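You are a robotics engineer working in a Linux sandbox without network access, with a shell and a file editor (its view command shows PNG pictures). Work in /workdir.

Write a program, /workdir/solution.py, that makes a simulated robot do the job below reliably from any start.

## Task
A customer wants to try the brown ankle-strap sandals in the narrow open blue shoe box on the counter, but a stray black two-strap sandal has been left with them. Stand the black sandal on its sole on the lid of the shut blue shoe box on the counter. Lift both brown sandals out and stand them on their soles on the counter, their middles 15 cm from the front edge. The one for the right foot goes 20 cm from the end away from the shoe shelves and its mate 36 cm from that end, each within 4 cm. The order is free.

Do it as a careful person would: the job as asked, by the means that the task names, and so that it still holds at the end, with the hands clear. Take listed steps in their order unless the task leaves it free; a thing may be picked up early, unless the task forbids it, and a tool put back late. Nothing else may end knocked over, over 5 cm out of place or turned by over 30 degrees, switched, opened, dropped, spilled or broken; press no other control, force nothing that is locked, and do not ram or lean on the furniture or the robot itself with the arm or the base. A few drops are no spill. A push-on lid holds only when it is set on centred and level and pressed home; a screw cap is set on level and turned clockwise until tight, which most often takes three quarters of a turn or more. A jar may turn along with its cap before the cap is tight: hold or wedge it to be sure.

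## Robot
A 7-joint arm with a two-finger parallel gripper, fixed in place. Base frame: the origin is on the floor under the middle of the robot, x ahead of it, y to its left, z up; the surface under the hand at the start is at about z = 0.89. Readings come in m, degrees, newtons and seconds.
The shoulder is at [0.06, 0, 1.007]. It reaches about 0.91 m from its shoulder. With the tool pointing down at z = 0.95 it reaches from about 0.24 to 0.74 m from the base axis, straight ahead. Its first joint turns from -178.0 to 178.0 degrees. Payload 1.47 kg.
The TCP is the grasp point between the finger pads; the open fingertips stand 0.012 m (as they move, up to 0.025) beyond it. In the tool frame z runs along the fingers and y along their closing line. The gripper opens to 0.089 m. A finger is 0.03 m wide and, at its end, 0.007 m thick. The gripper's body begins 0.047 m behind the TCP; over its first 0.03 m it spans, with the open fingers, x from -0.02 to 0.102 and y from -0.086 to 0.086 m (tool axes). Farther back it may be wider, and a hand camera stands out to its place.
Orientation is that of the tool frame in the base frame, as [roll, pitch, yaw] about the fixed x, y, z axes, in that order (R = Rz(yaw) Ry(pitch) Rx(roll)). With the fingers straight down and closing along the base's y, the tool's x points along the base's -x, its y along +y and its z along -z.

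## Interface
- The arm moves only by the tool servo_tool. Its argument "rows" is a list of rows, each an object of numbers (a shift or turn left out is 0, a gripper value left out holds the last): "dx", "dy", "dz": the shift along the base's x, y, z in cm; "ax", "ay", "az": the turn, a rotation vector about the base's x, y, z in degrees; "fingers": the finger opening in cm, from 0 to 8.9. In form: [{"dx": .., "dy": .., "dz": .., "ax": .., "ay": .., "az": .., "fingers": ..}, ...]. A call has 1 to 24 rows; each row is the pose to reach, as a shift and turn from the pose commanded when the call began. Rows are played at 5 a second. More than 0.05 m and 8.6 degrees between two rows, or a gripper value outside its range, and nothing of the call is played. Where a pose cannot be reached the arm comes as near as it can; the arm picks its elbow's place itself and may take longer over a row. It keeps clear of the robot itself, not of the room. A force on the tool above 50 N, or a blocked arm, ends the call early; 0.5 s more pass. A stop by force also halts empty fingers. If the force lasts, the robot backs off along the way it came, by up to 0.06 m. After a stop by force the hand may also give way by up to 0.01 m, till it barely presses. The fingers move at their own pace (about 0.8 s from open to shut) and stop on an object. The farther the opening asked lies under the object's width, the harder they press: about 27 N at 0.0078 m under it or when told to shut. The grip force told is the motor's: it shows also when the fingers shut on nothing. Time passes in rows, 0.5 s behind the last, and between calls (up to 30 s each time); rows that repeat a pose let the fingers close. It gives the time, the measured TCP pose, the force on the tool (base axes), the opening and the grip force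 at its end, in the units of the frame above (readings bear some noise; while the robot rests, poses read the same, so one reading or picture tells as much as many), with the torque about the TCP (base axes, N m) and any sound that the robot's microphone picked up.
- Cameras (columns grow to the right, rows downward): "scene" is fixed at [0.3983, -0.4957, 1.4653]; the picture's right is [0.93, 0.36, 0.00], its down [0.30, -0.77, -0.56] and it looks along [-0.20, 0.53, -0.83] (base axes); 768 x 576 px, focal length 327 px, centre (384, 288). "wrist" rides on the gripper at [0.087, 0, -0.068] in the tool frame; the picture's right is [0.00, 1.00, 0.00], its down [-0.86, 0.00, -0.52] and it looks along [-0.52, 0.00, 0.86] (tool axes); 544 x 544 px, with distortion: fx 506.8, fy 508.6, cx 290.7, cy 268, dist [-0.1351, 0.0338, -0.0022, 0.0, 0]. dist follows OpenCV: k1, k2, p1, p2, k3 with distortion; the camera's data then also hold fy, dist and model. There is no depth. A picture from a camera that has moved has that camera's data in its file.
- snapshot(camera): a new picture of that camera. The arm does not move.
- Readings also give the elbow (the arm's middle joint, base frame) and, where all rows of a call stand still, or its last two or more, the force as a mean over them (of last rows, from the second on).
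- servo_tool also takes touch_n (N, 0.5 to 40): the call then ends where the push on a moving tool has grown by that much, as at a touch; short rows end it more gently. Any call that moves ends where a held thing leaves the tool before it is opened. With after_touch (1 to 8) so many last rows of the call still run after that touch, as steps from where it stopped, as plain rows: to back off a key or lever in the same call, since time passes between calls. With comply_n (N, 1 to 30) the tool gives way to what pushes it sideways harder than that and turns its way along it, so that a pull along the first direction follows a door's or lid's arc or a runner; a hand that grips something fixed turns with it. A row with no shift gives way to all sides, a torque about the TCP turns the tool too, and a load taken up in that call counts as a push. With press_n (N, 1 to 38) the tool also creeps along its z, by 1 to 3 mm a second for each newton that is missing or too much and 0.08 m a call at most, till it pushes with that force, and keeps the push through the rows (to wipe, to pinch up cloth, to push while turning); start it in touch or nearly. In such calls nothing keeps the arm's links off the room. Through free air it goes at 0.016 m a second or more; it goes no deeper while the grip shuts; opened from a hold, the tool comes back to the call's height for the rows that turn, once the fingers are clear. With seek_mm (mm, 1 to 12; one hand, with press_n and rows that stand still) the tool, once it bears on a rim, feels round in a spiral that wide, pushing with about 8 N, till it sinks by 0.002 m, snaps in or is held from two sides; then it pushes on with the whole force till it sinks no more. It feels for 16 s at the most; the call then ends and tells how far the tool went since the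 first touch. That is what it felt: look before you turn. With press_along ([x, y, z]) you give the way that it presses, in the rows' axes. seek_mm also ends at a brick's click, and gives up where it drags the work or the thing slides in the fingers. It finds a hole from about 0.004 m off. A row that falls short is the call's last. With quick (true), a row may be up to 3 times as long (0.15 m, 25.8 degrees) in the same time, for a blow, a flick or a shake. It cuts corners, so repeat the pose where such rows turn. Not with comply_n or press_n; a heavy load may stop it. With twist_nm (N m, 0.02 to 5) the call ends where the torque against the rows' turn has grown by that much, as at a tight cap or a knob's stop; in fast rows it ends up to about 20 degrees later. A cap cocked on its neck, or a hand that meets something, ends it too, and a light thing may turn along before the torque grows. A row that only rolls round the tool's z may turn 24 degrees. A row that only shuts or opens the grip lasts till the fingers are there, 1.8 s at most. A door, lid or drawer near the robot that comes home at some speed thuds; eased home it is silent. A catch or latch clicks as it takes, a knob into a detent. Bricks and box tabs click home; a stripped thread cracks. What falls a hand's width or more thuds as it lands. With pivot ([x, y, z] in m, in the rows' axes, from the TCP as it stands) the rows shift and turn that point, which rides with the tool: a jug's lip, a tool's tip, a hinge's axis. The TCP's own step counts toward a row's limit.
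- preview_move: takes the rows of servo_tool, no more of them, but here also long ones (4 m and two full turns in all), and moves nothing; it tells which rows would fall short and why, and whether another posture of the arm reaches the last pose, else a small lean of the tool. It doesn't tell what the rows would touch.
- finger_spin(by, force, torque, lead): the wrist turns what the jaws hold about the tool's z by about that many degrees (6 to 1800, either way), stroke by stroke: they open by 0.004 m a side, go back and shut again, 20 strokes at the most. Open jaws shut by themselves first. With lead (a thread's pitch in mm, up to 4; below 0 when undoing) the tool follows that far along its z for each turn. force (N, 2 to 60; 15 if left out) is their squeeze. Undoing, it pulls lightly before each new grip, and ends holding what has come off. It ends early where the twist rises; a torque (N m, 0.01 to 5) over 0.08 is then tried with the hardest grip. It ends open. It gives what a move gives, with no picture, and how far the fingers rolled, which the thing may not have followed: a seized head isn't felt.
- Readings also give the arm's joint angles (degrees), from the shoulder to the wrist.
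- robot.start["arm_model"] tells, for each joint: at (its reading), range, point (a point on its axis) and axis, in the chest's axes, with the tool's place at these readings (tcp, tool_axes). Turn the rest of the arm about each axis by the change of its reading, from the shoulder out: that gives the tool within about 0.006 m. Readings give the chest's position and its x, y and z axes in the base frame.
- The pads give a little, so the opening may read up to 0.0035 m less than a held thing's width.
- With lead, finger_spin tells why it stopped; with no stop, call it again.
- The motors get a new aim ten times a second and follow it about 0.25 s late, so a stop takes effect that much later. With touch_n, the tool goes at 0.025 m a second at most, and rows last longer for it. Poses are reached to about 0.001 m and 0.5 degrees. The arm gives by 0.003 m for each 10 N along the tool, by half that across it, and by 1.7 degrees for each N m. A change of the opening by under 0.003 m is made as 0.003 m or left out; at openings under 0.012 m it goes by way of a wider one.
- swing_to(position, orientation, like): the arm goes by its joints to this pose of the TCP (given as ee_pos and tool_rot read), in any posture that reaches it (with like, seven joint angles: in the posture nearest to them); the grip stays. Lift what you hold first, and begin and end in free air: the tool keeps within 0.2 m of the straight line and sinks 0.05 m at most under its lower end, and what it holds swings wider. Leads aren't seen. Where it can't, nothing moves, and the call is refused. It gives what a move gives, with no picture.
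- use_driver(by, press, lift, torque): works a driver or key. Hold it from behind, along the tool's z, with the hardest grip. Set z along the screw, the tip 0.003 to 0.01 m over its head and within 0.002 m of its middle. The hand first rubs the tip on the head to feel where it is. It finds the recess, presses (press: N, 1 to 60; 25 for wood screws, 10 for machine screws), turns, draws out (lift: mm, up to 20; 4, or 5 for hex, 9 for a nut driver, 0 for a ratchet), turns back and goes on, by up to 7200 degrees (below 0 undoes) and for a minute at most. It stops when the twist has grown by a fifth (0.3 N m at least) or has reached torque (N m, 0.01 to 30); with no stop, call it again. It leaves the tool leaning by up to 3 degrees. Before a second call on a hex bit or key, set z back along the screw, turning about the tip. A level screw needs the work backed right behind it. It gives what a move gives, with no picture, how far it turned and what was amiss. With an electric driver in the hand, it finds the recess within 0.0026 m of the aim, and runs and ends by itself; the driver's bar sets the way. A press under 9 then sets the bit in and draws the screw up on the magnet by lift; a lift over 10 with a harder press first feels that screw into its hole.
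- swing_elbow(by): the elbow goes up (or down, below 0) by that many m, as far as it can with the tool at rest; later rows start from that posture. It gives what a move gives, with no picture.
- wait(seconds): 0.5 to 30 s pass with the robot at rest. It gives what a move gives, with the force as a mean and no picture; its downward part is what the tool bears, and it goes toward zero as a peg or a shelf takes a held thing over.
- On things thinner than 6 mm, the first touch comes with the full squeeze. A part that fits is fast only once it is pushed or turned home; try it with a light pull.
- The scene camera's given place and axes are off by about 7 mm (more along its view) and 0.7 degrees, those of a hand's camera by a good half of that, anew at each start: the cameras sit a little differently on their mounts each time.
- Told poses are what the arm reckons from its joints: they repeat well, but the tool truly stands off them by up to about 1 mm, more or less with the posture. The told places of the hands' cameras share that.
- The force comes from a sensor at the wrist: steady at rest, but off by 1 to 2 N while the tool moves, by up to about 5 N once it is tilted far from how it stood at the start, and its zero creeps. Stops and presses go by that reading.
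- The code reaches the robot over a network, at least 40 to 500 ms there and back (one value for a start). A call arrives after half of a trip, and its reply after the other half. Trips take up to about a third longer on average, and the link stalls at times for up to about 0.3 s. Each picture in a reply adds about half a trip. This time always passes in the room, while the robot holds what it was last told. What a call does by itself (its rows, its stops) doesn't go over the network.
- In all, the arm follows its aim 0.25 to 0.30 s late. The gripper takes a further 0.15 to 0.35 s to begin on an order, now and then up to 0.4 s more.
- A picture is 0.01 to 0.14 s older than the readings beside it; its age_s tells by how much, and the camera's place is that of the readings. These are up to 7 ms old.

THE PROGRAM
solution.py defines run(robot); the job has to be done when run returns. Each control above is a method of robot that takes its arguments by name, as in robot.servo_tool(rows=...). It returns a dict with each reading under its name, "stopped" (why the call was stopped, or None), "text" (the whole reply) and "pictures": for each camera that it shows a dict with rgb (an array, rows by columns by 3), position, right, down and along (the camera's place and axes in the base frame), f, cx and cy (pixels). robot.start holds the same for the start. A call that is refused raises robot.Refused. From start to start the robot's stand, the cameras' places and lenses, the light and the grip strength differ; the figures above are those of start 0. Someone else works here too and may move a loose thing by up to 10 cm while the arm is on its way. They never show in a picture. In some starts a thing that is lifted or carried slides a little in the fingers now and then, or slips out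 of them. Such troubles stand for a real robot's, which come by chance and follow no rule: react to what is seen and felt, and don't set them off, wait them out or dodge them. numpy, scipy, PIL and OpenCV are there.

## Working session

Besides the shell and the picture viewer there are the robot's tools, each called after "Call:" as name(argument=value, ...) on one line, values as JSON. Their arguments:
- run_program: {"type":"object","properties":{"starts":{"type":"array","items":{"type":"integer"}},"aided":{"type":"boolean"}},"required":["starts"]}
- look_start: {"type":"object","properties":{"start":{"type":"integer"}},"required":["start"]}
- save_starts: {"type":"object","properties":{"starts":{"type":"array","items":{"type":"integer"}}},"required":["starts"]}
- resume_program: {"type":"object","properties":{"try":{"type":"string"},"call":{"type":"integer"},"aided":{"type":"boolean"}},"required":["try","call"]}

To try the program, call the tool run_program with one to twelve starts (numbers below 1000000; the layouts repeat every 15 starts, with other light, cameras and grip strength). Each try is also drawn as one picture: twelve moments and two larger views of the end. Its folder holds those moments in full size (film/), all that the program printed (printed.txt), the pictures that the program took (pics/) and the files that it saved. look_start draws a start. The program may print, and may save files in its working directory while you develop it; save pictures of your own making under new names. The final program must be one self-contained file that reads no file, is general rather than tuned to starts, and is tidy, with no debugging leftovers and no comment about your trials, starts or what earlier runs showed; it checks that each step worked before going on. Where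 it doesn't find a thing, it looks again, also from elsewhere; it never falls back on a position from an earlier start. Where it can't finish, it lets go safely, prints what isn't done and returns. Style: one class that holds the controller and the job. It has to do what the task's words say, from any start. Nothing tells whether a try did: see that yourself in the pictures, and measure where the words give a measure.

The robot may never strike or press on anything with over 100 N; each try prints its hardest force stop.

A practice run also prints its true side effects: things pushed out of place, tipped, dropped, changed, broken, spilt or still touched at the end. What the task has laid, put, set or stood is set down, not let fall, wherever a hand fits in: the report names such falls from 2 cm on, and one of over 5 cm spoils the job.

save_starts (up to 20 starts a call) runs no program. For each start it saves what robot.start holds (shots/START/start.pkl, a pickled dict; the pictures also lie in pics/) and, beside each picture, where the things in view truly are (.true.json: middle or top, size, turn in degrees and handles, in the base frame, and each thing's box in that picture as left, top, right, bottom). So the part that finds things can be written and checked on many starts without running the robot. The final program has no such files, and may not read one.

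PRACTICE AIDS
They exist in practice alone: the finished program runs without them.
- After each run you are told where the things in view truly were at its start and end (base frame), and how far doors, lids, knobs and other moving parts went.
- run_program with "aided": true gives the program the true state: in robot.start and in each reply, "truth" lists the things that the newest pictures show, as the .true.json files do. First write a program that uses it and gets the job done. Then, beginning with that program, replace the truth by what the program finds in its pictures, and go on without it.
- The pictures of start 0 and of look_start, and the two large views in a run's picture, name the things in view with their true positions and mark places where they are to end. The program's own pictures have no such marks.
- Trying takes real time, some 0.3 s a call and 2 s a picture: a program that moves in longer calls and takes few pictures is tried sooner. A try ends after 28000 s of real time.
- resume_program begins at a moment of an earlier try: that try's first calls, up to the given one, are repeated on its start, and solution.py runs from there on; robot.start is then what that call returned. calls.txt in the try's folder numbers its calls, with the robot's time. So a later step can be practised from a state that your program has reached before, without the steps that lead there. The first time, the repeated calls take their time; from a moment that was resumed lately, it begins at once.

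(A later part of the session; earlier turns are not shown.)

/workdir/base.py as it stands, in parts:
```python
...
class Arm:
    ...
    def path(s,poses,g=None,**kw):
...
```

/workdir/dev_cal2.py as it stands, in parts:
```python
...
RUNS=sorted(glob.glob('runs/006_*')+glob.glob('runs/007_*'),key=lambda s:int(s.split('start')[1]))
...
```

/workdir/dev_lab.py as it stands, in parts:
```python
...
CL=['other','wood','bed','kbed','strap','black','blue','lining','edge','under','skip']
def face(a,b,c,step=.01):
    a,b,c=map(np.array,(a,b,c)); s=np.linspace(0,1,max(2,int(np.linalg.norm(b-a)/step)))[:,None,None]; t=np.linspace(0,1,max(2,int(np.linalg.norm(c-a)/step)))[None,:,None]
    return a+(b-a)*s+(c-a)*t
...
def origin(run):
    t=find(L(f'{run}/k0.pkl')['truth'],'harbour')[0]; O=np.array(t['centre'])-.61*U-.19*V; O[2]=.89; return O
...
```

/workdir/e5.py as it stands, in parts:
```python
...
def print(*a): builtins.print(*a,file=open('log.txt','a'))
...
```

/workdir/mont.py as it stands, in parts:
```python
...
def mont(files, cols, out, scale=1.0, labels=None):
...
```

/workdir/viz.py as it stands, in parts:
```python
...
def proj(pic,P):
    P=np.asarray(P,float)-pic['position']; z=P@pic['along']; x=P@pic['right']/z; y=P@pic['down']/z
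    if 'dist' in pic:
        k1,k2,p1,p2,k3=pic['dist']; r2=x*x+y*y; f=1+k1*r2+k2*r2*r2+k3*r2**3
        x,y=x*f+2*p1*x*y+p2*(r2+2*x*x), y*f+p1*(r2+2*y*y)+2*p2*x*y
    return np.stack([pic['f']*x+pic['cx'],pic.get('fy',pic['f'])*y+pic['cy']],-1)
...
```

View /workdir/v/a.png

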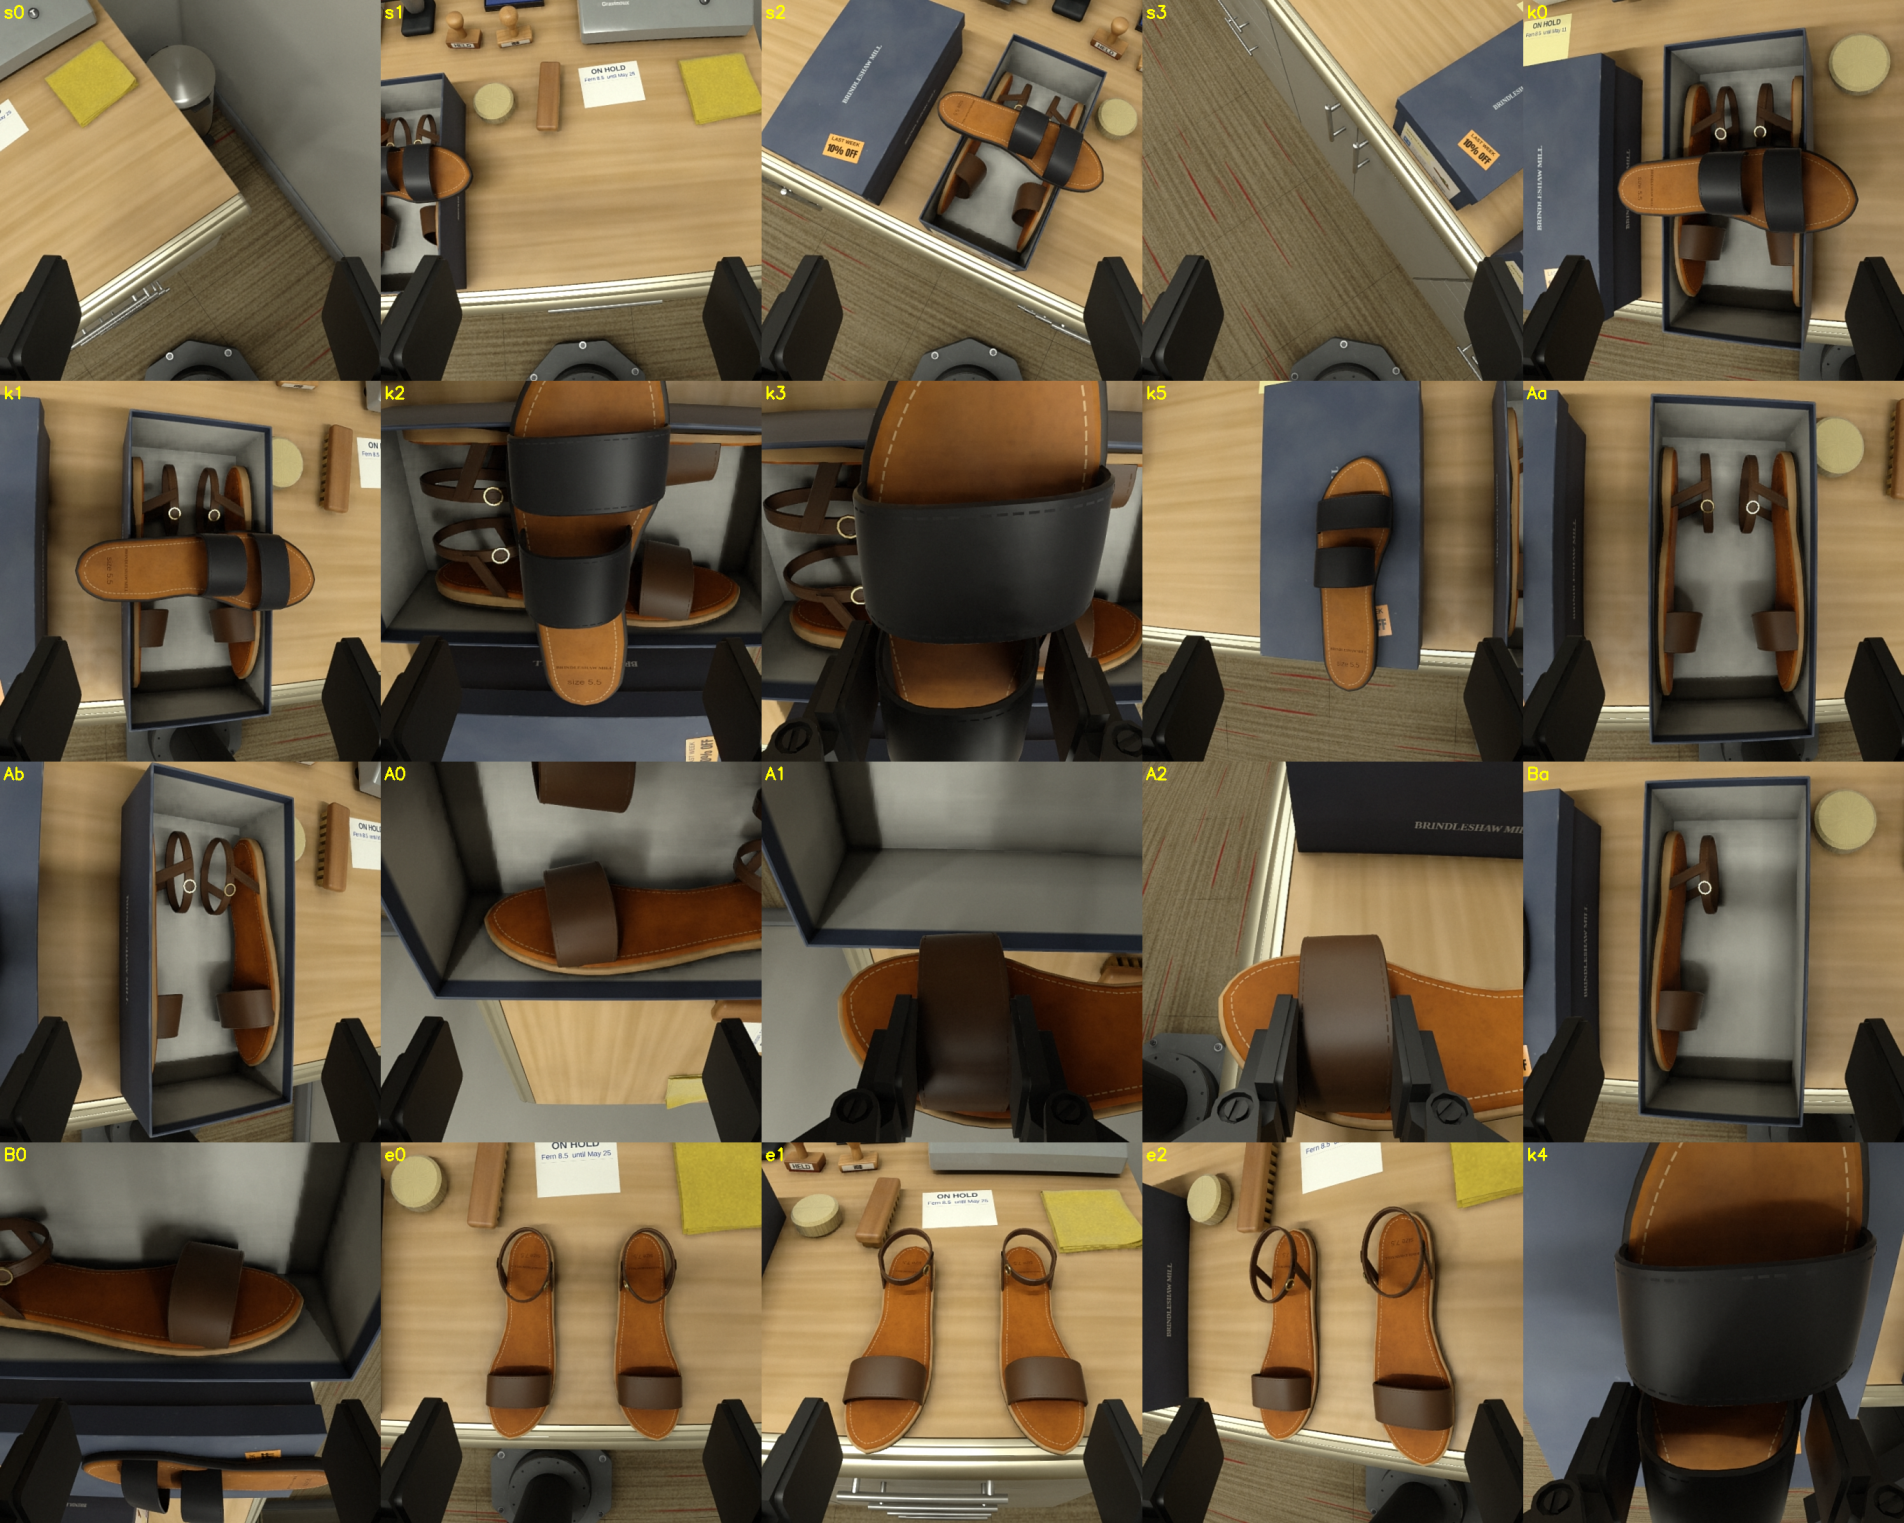

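View /workdir/start0/pics/000_scene.png

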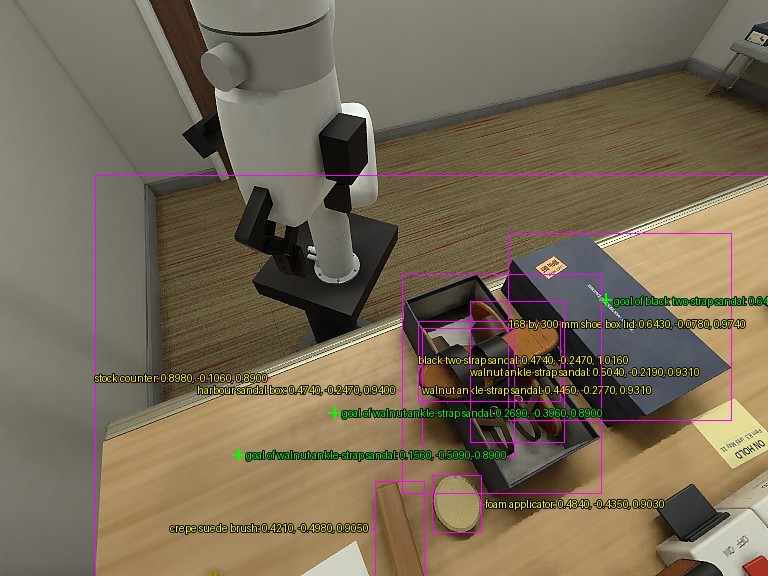

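```bash
cd /workdir && cat > dev_col.py <<'E'
from dev_lab import *
D=pickle.load(open('labels.pkl','rb'))
rng=np.random.default_rng(0); S={}
for r in RUNS:
    ref=np.median(np.vstack([L(f'{r}/{n}.pkl')['rgb'][D[r][n]==1] for n in ('s0','s1','s2')]),0)
    for n,lab in D[r].items():
        im=cv2.GaussianBlur(L(f'{r}/{n}.pkl')['rgb'].astype(np.float32),(0,0),1.0)
        for c in range(10):
            px=im[lab==c]
            if len(px)>20: 
                px=px[rng.choice(len(px),min(len(px),max(20,len(px)//30),600),replace=False)]
                S.setdefault(c,[]).append(np.c_[px,np.tile(ref,(len(px),1)),np.full(len(px),int(r.split('start')[1]))])
S={c:np.vstack(v) for c,v in S.items()}
pickle.dump(S,open('samples.pkl','wb'))
def feat(x):
    g=np.log((x[:,:3]+3)/(x[:,3:6]+3)); return np.c_[g.mean(1),g[:,0]-g[:,1],g[:,1]-g[:,2]]
ims=[];lb=[]
for c,x in S.items():
    f=feat(x); print(CL[c],len(x),np.percentile(f,[5,50,95],axis=0).T.round(2).tolist())
    o=[]
    for i,j,ri,rj in ((1,2,(-.6,.9),(-1,1.2)),(1,0,(-.6,.9),(-3,.8))):
        H=np.histogram2d(f[:,j],f[:,i],bins=120,range=[rj,ri])[0][::-1]; H=(255*np.log1p(H)/np.log1p(H.max())).astype(np.uint8)
        H=cv2.applyColorMap(cv2.resize(H,None,fx=3,fy=3,interpolation=0),cv2.COLORMAP_INFERNO)
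        x0=int(-ri[0]/(ri[1]-ri[0])*360); y0=int(rj[1]/(rj[1]-rj[0])*360); H[:,x0]=120; H[y0]=120; H[:,0]=255; H[0]=255; o.append(H)
    ims.append(np.vstack(o)); lb.append(CL[c])
mont(ims,5,'v/a.png',1,lb)
E
python dev_col.py; python -c "import matplotlib; print(matplotlib.__version__)"; python -c "import sklearn"
```

```text
other 147846 [[-1.06, -0.16, 0.3], [-0.18, -0.04, 0.06], [-0.3, -0.01, 0.19]]
wood 146513 [[-0.76, -0.07, 0.16], [-0.02, 0.01, 0.07], [-0.06, 0.01, 0.12]]
bed 67129 [[-2.23, -1.38, -0.5], [0.31, 0.52, 0.75], [0.27, 0.72, 1.04]]
kbed 43108 [[-1.89, -0.58, -0.25], [0.19, 0.26, 0.5], [0.17, 0.38, 0.59]]
strap 63877 [[-1.99, -1.19, -0.51], [-0.02, 0.18, 0.33], [-0.18, 0.05, 0.27]]
black 35486 [[-2.12, -1.34, -0.65], [-0.18, -0.14, 0.01], [-0.36, -0.32, -0.17]]
blue 121689 [[-1.83, -0.9, -0.28], [-0.26, -0.22, -0.02], [-0.53, -0.46, -0.2]]
lining 99440 [[-1.9, -0.42, 0.08], [-0.18, -0.15, -0.06], [-0.29, -0.27, -0.13]]
edge 22974 [[-1.76, -0.6, -0.19], [-0.09, 0.06, 0.24], [-0.27, 0.1, 0.32]]Traceback (most recent call last):
  File "<string>", line 1, in <module>
    import matplotlib; print(matplotlib.__version__)
    ^^^^^^^^^^^^^^^^^
ModuleNotFoundError: No module named 'matplotlib'
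Traceback (most recent call last):
  File "<string>", line 1, in <module>
    import sklearn
ModuleNotFoundError: No module named 'sklearn'
```

View /workdir/v/a.png

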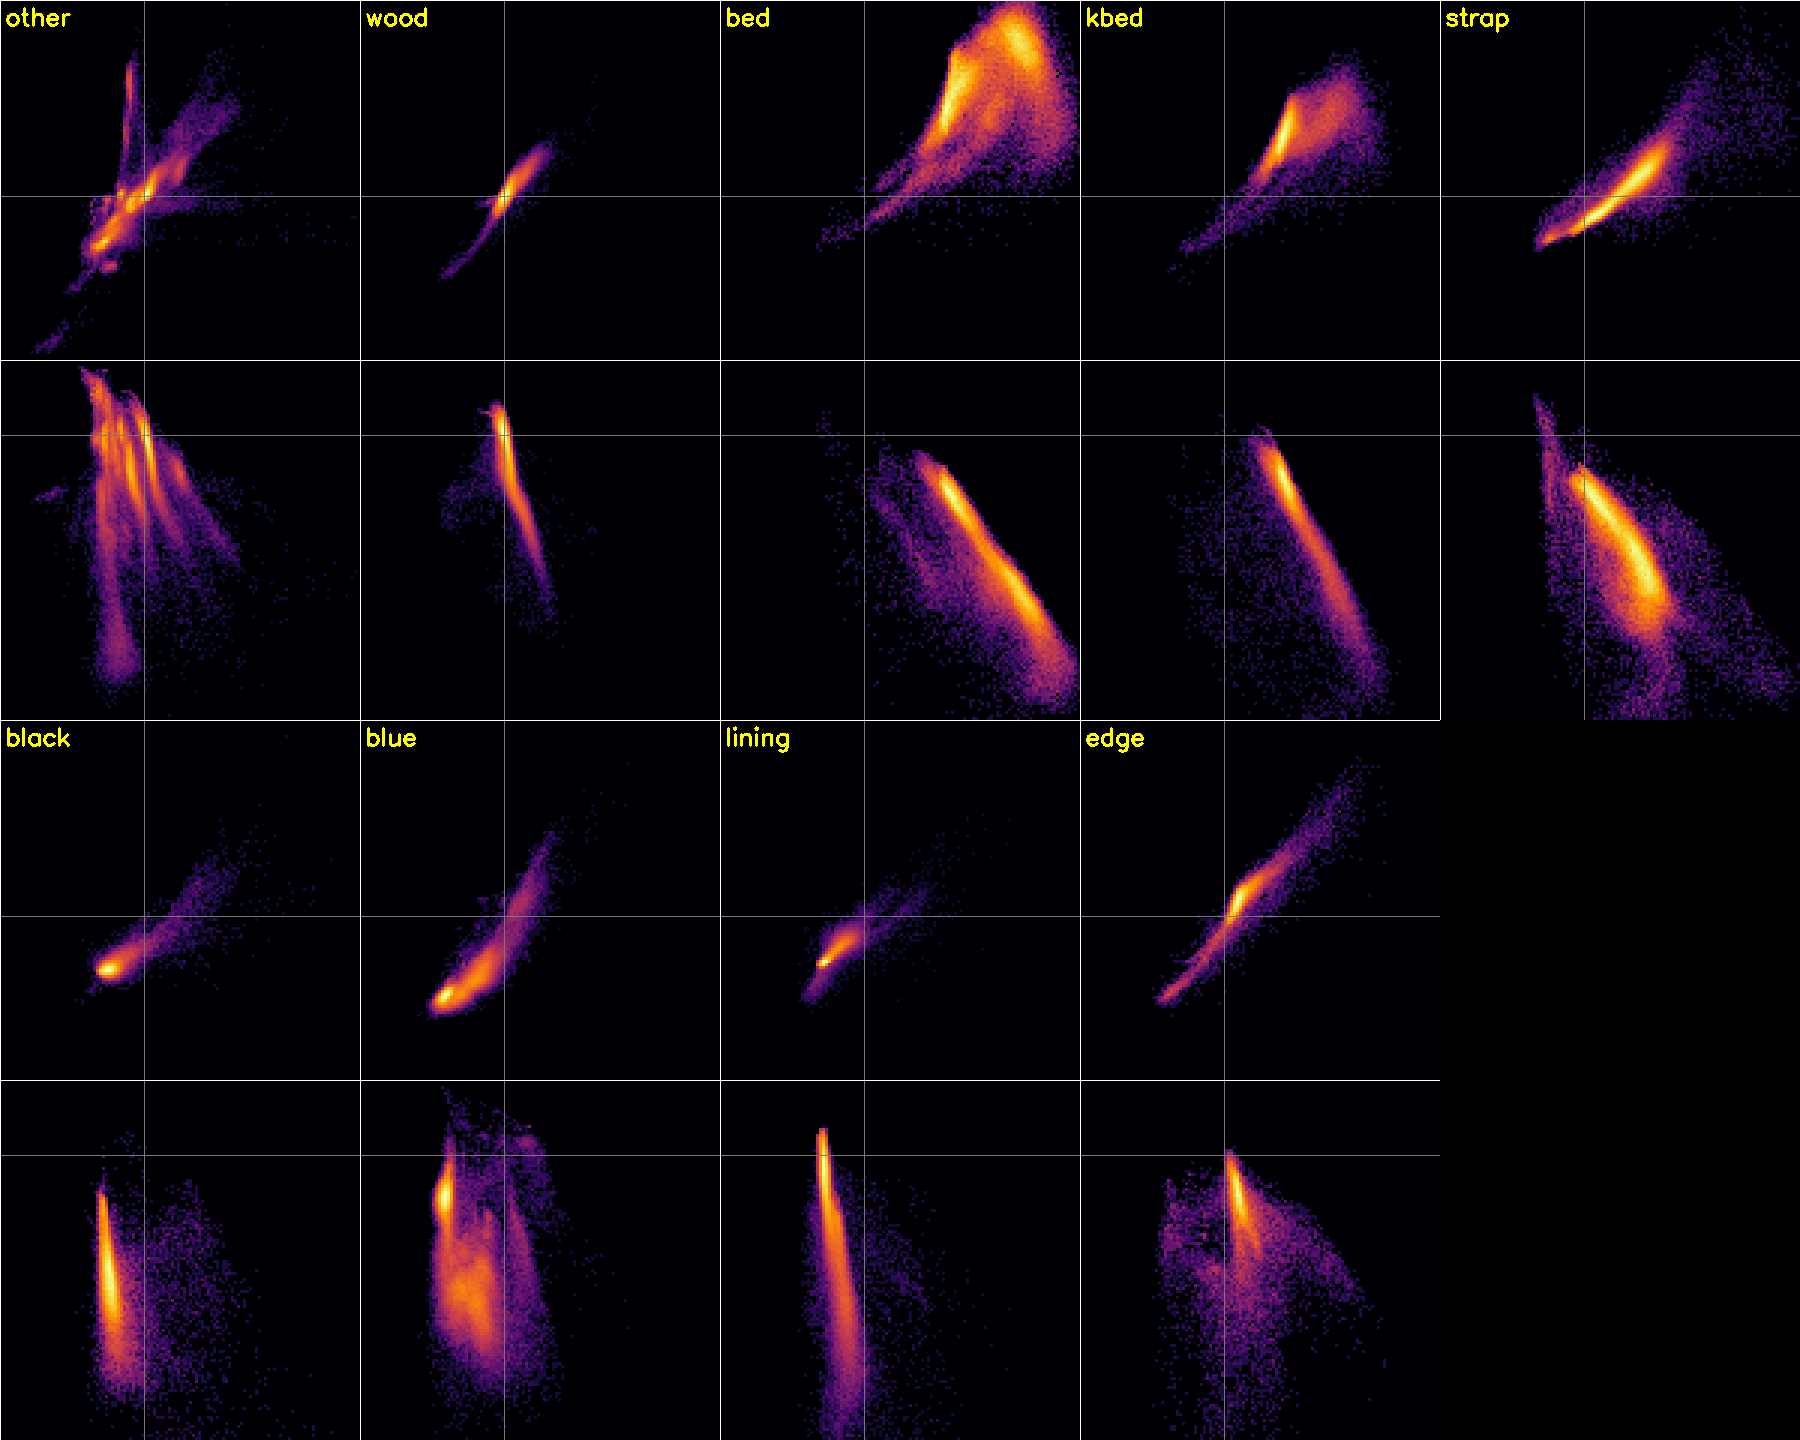

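```bash
cd /workdir && cat > dev_gmm.py <<'E'
from dev_lab import *
S=pickle.load(open('samples.pkl','rb'))
def feat(x,ref):
    g=np.log((x+3)/(ref+3)); return np.stack([g.mean(-1),g[...,0]-g[...,1],g[...,1]-g[...,2]],-1)
def logt(f,m,C,nu=5):
    d=f-m; q=np.einsum('...i,ij,...j',d,np.linalg.inv(C),d); return -.5*np.log(np.linalg.det(C))-(nu+3)/2*np.log1p(q/nu),q
def em(f,k,nu=5,it=40):
    o=np.argsort(f[:,0]); r=np.zeros((len(f),k))
    for i,p in enumerate(np.array_split(o,k)): r[p,i]=1
    u=np.ones_like(r)
    for _ in range(it):
        M=[]
        for i in range(k):
            w=r[:,i]*u[:,i]; m=w@f/w.sum(); d=f-m; M.append((r[:,i].mean(),m,(d.T*w)@d/r[:,i].sum()+np.diag([.08,.012,.015])**2))
        l=[logt(f,m,C) for _,m,C in M]; r=np.exp(np.array([a for a,_ in l]).T)*[w for w,_,_ in M]; r/=r.sum(1,keepdims=True); u=(nu+3)/(nu+np.array([q for _,q in l]).T)
    return M
if __name__=='__main__':
    G={}
    for c,k in ((1,2),(2,2),(3,2),(4,2),(5,1),(6,2),(7,2)):
        x=S[c][::3]; f=feat(x[:,:3],x[:,3:6])
        if c==4: f=f[f[:,1]>-.06]
        if c==6: f=f[f[:,2]<-.12]
        G[CL[c]]=em(f,k)
        for w,m,C in G[CL[c]]:
            s=np.sqrt(np.diag(C)); print(CL[c],round(w,2),m.round(2),s.round(3),(C/np.outer(s,s))[[0,0,1],[1,2,2]].round(2))
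    pickle.dump(G,open('gmm.pkl','wb'))
    D=pickle.load(open('labels.pkl','rb'))
    col=np.array([(120,190,230),(0,60,255),(0,160,255),(40,60,110),(0,0,0),(255,80,0),(170,170,170),(0,200,0)],float)
    ims=[]
    for r,ns in ((RUNS[7],('s0','s2','k1','Ab','e2')),(RUNS[2],('s1','s2','k0','Aa','k5')),(RUNS[11],('s3','k2','A0','A1','A2')),(RUNS[4],('s0','s2','k1','Ab','e1'))):
        ref=np.median(np.vstack([L(f'{r}/{n}.pkl')['rgb'][D[r][n]==1] for n in ('s0','s1','s2')]),0)
        for n in ns:
            f=feat(cv2.GaussianBlur(L(f'{r}/{n}.pkl')['rgb'].astype(np.float32),(0,0),1.0),ref)
            p=np.stack([sum(w*np.exp(logt(f,m,C)[0]) for w,m,C in G[k]) for k in G]+[np.full(f.shape[:2],2.)],-1); p/=p.sum(-1,keepdims=True)
            ims.append((p@col).astype(np.uint8))
    mont(ims,5,'v/a.png',.7)
E
python dev_gmm.py
```

```text
wood 0.15 [-0.63  0.05  0.1 ] [0.266 0.036 0.06 ] [-0.8  -0.64  0.74]
wood 0.85 [-0.04  0.    0.  ] [0.19  0.02  0.039] [-0.49 -0.32  0.53]
bed 0.58 [-1.69  0.63  0.83] [0.308 0.086 0.205] [-0.74  0.35  0.15]
bed 0.42 [-0.71  0.38  0.62] [0.212 0.054 0.15 ] [-0.75 -0.47  0.73]
kbed 0.28 [-1.43  0.41  0.45] [0.419 0.089 0.14 ] [-0.77 -0.18  0.62]
kbed 0.72 [-0.5   0.25  0.37] [0.189 0.035 0.096] [-0.67 -0.48  0.72]
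strap 0.42 [-1.56  0.25  0.15] [0.293 0.058 0.091] [-0.23  0.02  0.75]
strap 0.58 [-0.9   0.11 -0.03] [0.317 0.087 0.109] [-0.84 -0.8   0.95]
black 1.0 [-1.31 -0.14 -0.32] [0.365 0.036 0.038] [-0.45 -0.29  0.57]
blue 0.52 [-1.43 -0.14 -0.4 ] [0.298 0.06  0.087] [-0.18  0.01  0.83]
blue 0.48 [-0.45 -0.24 -0.48] [0.17 0.02 0.03] [0.07 0.28 0.44]
lining 0.31 [-1.27 -0.09 -0.18] [0.496 0.034 0.046] [-0.53 -0.58  0.64]
lining 0.69 [-0.24 -0.16 -0.27] [0.284 0.018 0.024] [-0.44 -0.51  0.42]
```

View /workdir/v/a.png

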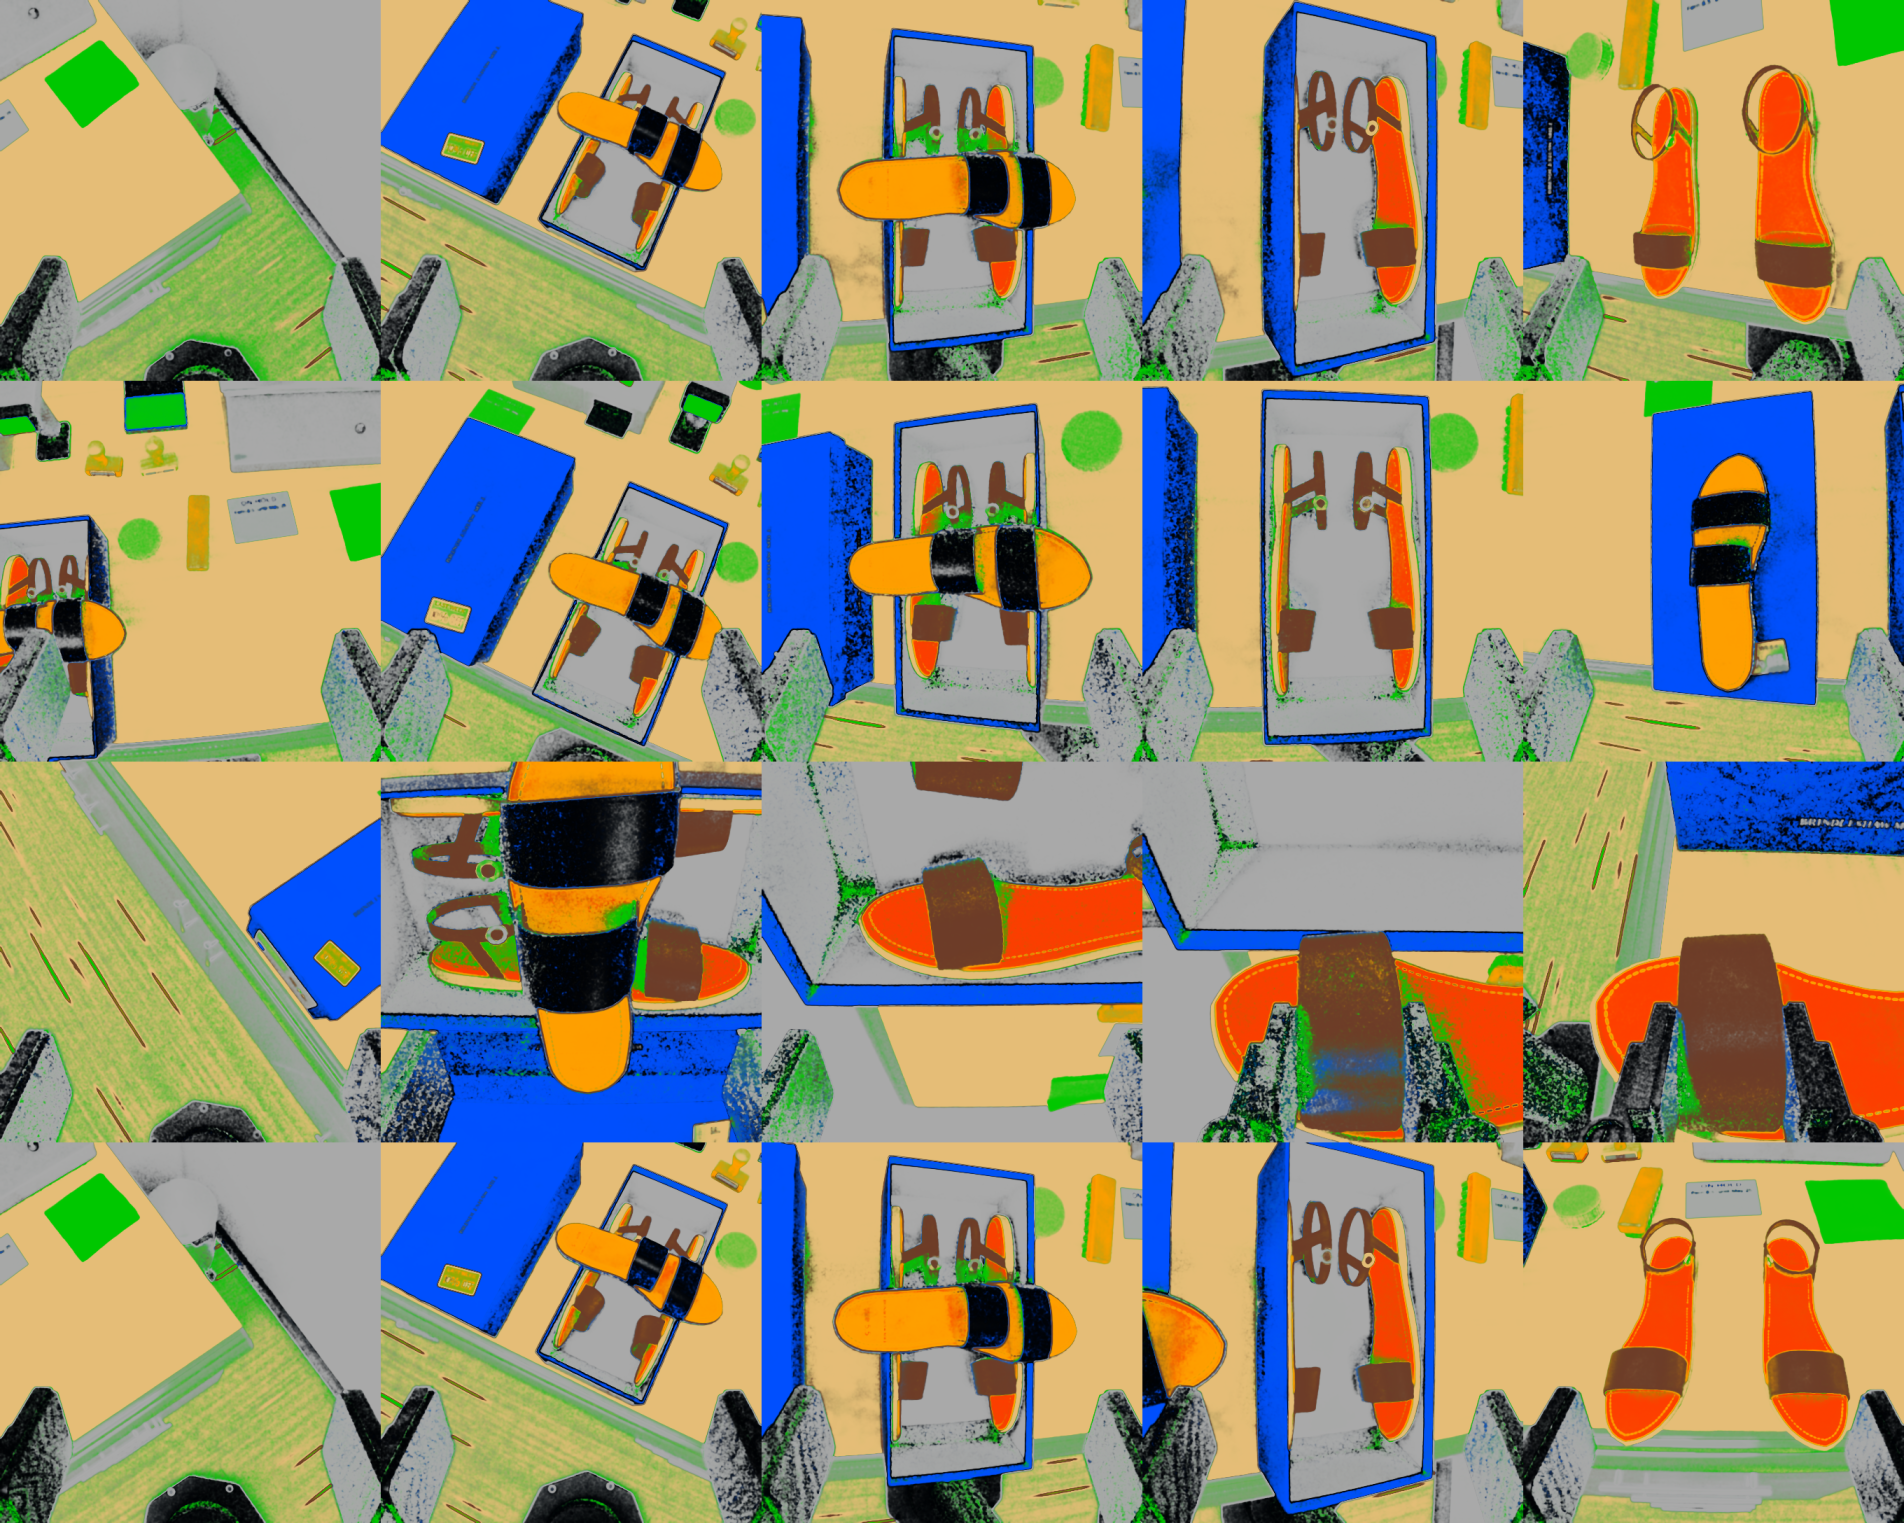

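```bash
cd /workdir && cat > t.py <<'E'
from dev_gmm import *
D=pickle.load(open('labels.pkl','rb')); F=[]
for r in RUNS:
    O=origin(r); ref=np.median(np.vstack([L(f'{r}/{n}.pkl')['rgb'][D[r][n]==1] for n in ('s0','s1','s2')]),0)
    im=L(f'{r}/s3.pkl'); g=face(O+.6*U-.3*V,O+1.0*U-.3*V,O+.6*U-.12*V,.003).reshape(-1,3); uv=proj(im,g).astype(int); ok=(uv>5).all(1)&(uv[:,1]<320)&(uv[:,0]<540)
    x=cv2.GaussianBlur(im['rgb'].astype(np.float32),(0,0),1.0)[uv[ok,1],uv[ok,0]]; F.append(feat(x,ref))
    X=np.vstack([cv2.GaussianBlur(L(f'{r}/s{i}.pkl')['rgb'].astype(np.float32),(0,0),1.0)[::4,::4].reshape(-1,3) for i in range(4)])
    w=X[:,0]-X[:,2]; a,b=np.percentile(w,[78,92]); e=np.median(X[(w>a)&(w<b)],0)
    e0=e.copy()
    for k in range(3):
        f=feat(X,e); e=np.median(X[(abs(f)<[.5,.05,.09]).all(1)],0)
    print(ref,e0.round(),e.round(),ok.sum())
for w,m,C in em(np.vstack(F),1):
    s=np.sqrt(np.diag(C)); print(round(w,2),m.round(2),s.round(3),(C/np.outer(s,s))[[0,0,1],[1,2,2]].round(2))
E
python t.py; cat runs/007_start8/log.txt | head -40; python - <<'E'
import pickle
s=pickle.load(open('/workdir/shots/1/start.pkl','rb')) if __import__('os').path.exists('/workdir/shots/1/start.pkl') else None
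import glob
for f in sorted(glob.glob('/workdir/shots/*/start.pkl'))[:20]:
    s=pickle.load(open(f,'rb')); print(f[15:],s['ee_pos'],s['tool_rot'],s['chest position'])
E
```

```text
[163. 133.  91.] [166. 135.  92.] [164. 133.  90.] 347
[212. 170. 122.] [215. 172. 124.] [206. 164. 117.] 1672
[209. 168. 115.] [211. 171. 116.] [206. 165. 111.] 68
[166. 128.  87.] [172. 132.  89.] [168. 129.  87.] 306
[155. 133.  95.] [157. 134.  96.] [155. 132.  94.] 1736
[173. 139.  94.] [177. 142.  96.] [172. 137.  92.] 52
[196. 159. 111.] [200. 163. 114.] [189. 153. 106.] 325
[189. 158. 107.] [191. 160. 108.] [189. 157. 106.] 1745
[182. 145. 101.] [190. 150. 104.] [182. 144. 100.] 81
[165. 126.  83.] [170. 129.  84.] [166. 126.  82.] 335
[186. 143.  90.] [186. 143.  90.] [183. 141.  88.] 1634
[173. 133.  88.] [175. 135.  89.] [171. 132.  87.] 321
[210. 171. 121.] [211. 172. 122.] [203. 164. 115.] 1664
[173. 136.  88.] [175. 138.  89.] [172. 135.  87.] 1601
[179. 145. 106.] [184. 148. 108.] [181. 146. 106.] 66
[168. 133.  93.] [171. 136.  94.] [168. 133.  92.] 347
1.0 [-0.37 -0.05 -0.05] [0.132 0.028 0.033] [-0.23 -0.5   0.1 ]
start 0.0 w 0.0889 0.0 Fz 0.0 b 0.610 0.190 0.126 y-135 t0 | w 0.568 0.191 0.041 y135 t88 | w 0.652 0.191 0.041 y135 t88
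s0 3.0 w 0.0889 0.1 Fz -0.2 b 0.610 0.190 0.126 y-135 t0 | w 0.568 0.191 0.041 y135 t88 | w 0.652 0.191 0.041 y135 t88
s1 5.2 w 0.0889 0.2 Fz -0.3 b 0.610 0.190 0.126 y-135 t0 | w 0.568 0.191 0.041 y135 t88 | w 0.652 0.191 0.041 y135 t88
s2 7.2 w 0.0889 0.1 Fz 0.1 b 0.610 0.190 0.126 y-135 t0 | w 0.568 0.191 0.041 y135 t88 | w 0.652 0.191 0.041 y135 t88
s3 9.2 w 0.0889 0.1 Fz -0.3 b 0.610 0.190 0.126 y-135 t0 | w 0.568 0.191 0.041 y135 t88 | w 0.652 0.191 0.041 y135 t88
k0 12.8 w 0.0889 0.1 Fz -0.5 b 0.610 0.190 0.126 y-135 t0 | w 0.568 0.191 0.041 y135 t88 | w 0.652 0.191 0.041 y135 t88
k1 15.4 w 0.0889 0.0 Fz -0.3 b 0.610 0.190 0.126 y-135 t0 | w 0.568 0.191 0.041 y135 t88 | w 0.652 0.191 0.041 y135 t88
k2 18.0 w 0.0889 0.2 Fz -0.3 b 0.610 0.190 0.126 y-135 t0 | w 0.568 0.191 0.041 y135 t88 | w 0.652 0.191 0.041 y135 t88
shut 25.2 w 0.0624 23.8 Fz 3.3 b 0.611 0.186 0.126 y-136 t0 | w 0.569 0.190 0.041 y135 t88 | w 0.651 0.190 0.041 y135 t88
k3 26.4 w 0.062 23.5 Fz -1.5 b 0.611 0.186 0.154 y-136 t0 | w 0.569 0.190 0.041 y135 t88 | w 0.651 0.190 0.041 y135 t88
over 28.4 w 0.062 23.1 Fz -1.3 b 0.836 0.132 0.153 y-136 t0 | w 0.569 0.190 0.041 y135 t88 | w 0.651 0.190 0.041 y135 t88
k4 31.5 w 0.062 22.9 Fz -1.7 b 0.828 0.129 0.153 y-46 t0 | w 0.569 0.190 0.041 y135 t88 | w 0.651 0.190 0.041 y135 t88
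  STOP None err 0.0386 0.1 ['out of reach, approached as far as the arm can: row 2 (row 2: the arm is stretched; short by 0.006 m and 0.0 degrees)']
set 37.1 w 0.0889 0.1 Fz 0.1 b 0.828 0.130 0.124 y-46 t0 | w 0.569 0.190 0.041 y135 t88 | w 0.651 0.190 0.041 y135 t88
k5 39.8 w 0.0885 0.1 Fz -0.3 b 0.828 0.130 0.124 y-46 t0 | w 0.569 0.190 0.041 y135 t88 | w 0.651 0.190 0.041 y135 t88
Aa 42.0 w 0.0889 0.0 Fz -0.3 b 0.828 0.130 0.124 y-46 t0 | w 0.569 0.190 0.041 y135 t88 | w 0.651 0.190 0.041 y135 t88
Ab 43.5 w 0.0885 0.1 Fz -0.1 b 0.828 0.130 0.124 y-46 t0 | w 0.569 0.190 0.041 y135 t88 | w 0.651 0.190 0.041 y135 t88
A0 47.5 w 0.0889 0.0 Fz -0.3 b 0.828 0.130 0.124 y-46 t0 | w 0.569 0.190 0.041 y135 t88 | w 0.651 0.190 0.041 y135 t88
shut 56.0 w 0.0335 21.9 Fz 0.4 b 0.828 0.130 0.124 y-46 t0 | w 0.566 0.193 0.046 y133 t89 | w 0.649 0.192 0.041 y134 t88
A1 58.2 w 0.0328 25.8 Fz -2.0 b 0.828 0.130 0.124 y-46 t0 | w 0.566 0.193 0.157 y133 t89 | w 0.649 0.192 0.041 y134 t88
carry 60.0 w 0.0328 26.1 Fz -1.8 b 0.828 0.130 0.124 y-46 t0 | w 0.410 0.145 0.158 y133 t89 | w 0.649 0.192 0.041 y134 t88
A2 62.6 w 0.0328 25.7 Fz -1.6 b 0.828 0.130 0.124 y-46 t0 | w 0.353 0.144 0.094 y132 t10 | w 0.649 0.192 0.041 y134 t88
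touch 67.2 w 0.0324 24.7 Fz -1.3 b 0.828 0.130 0.124 y-46 t0 | w 0.353 0.145 0.032 y132 t6 | w 0.649 0.192 0.041 y134 t88
set 71.1 w 0.0647 0.0 Fz 0.2 b 0.828 0.130 0.124 y-46 t0 | w 0.350 0.144 0.026 y131 t0 | w 0.649 0.192 0.041 y134 t88
Ba 76.2 w 0.0889 0.2 Fz -0.3 b 0.828 0.130 0.124 y-46 t0 | w 0.350 0.144 0.026 y131 t0 | w 0.649 0.192 0.041 y134 t88
Bb 77.6 w 0.0889 0.0 Fz 0.2 b 0.828 0.130 0.124 y-46 t0 | w 0.350 0.144 0.026 y131 t0 | w 0.649 0.192 0.041 y134 t88
B0 80.6 w 0.0889 0.1 Fz -0.1 b 0.828 0.130 0.124 y-46 t0 | w 0.350 0.144 0.026 y131 t0 | w 0.649 0.192 0.041 y134 t88
shut 89.2 w 0.0335 21.8 Fz 0.0 b 0.828 0.130 0.124 y-46 t0 | w 0.350 0.144 0.026 y131 t0 | w 0.651 0.194 0.046 y136 t88
B1 91.5 w 0.0328 25.9 Fz -1.8 b 0.828 0.130 0.124 y-46 t0 | w 0.350 0.144 0.026 y131 t0 | w 0.651 0.194 0.157 y136 t88
carry 93.5 w 0.0328 25.1 Fz -1.8 b 0.828 0.130 0.124 y-46 t0 | w 0.350 0.144 0.026 y131 t0 | w 0.429 0.146 0.159 y136 t88
B2 96.1 w 0.0328 25.7 Fz -1.9 b 0.828 0.130 0.124 y-46 t0 | w 0.350 0.144 0.026 y131 t0 | w 0.204 0.143 0.095 y136 t9
touch 100.6 w 0.0328 25.2 Fz -1.5 b 0.828 0.130 0.124 y-46 t0 | w 0.350 0.144 0.026 y131 t0 | w 0.205 0.144 0.033 y137 t8
set 104.5 w 0.0651 0.1 Fz 0.0 b 0.828 0.130 0.124 y-46 t0 | w 0.350 0.144 0.026 y130 t0 | w 0.206 0.144 0.026 y138 t0
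e0 109.5 w 0.0889 0.2 Fz -0.1 b 0.828 0.130 0.124 y-46 t0 | w 0.350 0.144 0.026 y130 t0 | w 0.206 0.144 0.026 y138 t0
e1 112.2 w 0.0889 0.1 Fz -0.4 b 0.828 0.130 0.124 y-46 t0 | w 0.350 0.144 0.026 y130 t0 | w 0.206 0.144 0.026 y138 t0
e2 114.2 w 0.0889 0.2 Fz 0.5 b 0.828 0.130 0.124 y-46 t0 | w 0.350 0.144 0.026 y130 t0 | w 0.206 0.144 0.026 y138 t0
0/start.pkl [0.2418, -0.291, 1.219] [180.0, 0.0, -180.0] [0.0, -0.0001, 1.0071]
1/start.pkl [0.154, -0.3778, 1.2405] [-180.0, 0.0, -180.0] [-0.0001, 0.0001, 1.0072]
10/start.pkl [0.3912, 0.0208, 1.2344] [180.0, 0.0, -179.9] [0.0001, -0.0, 1.007]
11/start.pkl [0.3905, -0.0314, 1.2454] [180.0, 0.0, -179.9] [-0.0002, 0.0, 1.007]
12/start.pkl [0.3778, -0.1706, 1.1904] [-179.9, 0.0, 179.8] [0.0001, 0.0, 1.0067]
13/start.pkl [0.3324, -0.3222, 1.1734] [-180.0, 0.0, -180.0] [0.0001, 0.0, 1.007]
14/start.pkl [0.2607, -0.292, 1.2448] [179.9, 0.0, -180.0] [-0.0001, -0.0001, 1.007]
15/start.pkl [0.2944, -0.3373, 1.1958] [-180.0, 0.1, -180.0] [-0.0, -0.0001, 1.0071]
16/start.pkl [0.3172, -0.2751, 1.153] [180.0, 0.0, -179.9] [-0.0001, 0.0001, 1.0071]
17/start.pkl [0.3712, -0.1252, 1.2273] [-180.0, 0.0, -180.0] [0.0001, 0.0001, 1.0071]
18/start.pkl [0.3222, -0.2916, 1.2317] [180.0, 0.0, -180.0] [-0.0001, 0.0001, 1.007]
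19/start.pkl [0.3733, -0.193, 1.2083] [180.0, 0.0, -180.0] [-0.0001, 0.0, 1.0069]
2/start.pkl [0.3708, -0.2772, 1.159] [-180.0, 0.1, -180.0] [0.0, 0.0, 1.0069]
3/start.pkl [0.4066, 0.0259, 1.237] [180.0, 0.0, -179.9] [-0.0, -0.0, 1.007]
4/start.pkl [0.3065, -0.2302, 1.1731] [-179.9, 0.1, 179.8] [0.0, 0.0001, 1.007]
5/start.pkl [0.3898, 0.0356, 1.2329] [-179.6, 0.1, 179.9] [0.0001, -0.0001, 1.0071]
6/start.pkl [0.3337, -0.292, 1.1837] [-180.0, 0.1, -180.0] [-0.0001, 0.0002, 1.007]
7/start.pkl [0.3587, -0.0198, 1.2463] [179.9, 0.0, 180.0] [-0.0, 0.0001, 1.0069]
8/start.pkl [0.2094, -0.3209, 1.2108] [180.0, -0.1, 180.0] [-0.0001, -0.0, 1.007]
9/start.pkl [0.2132, -0.3286, 1.2461] [-180.0, 0.0, 180.0] [0.0, 0.0, 1.0069]
```

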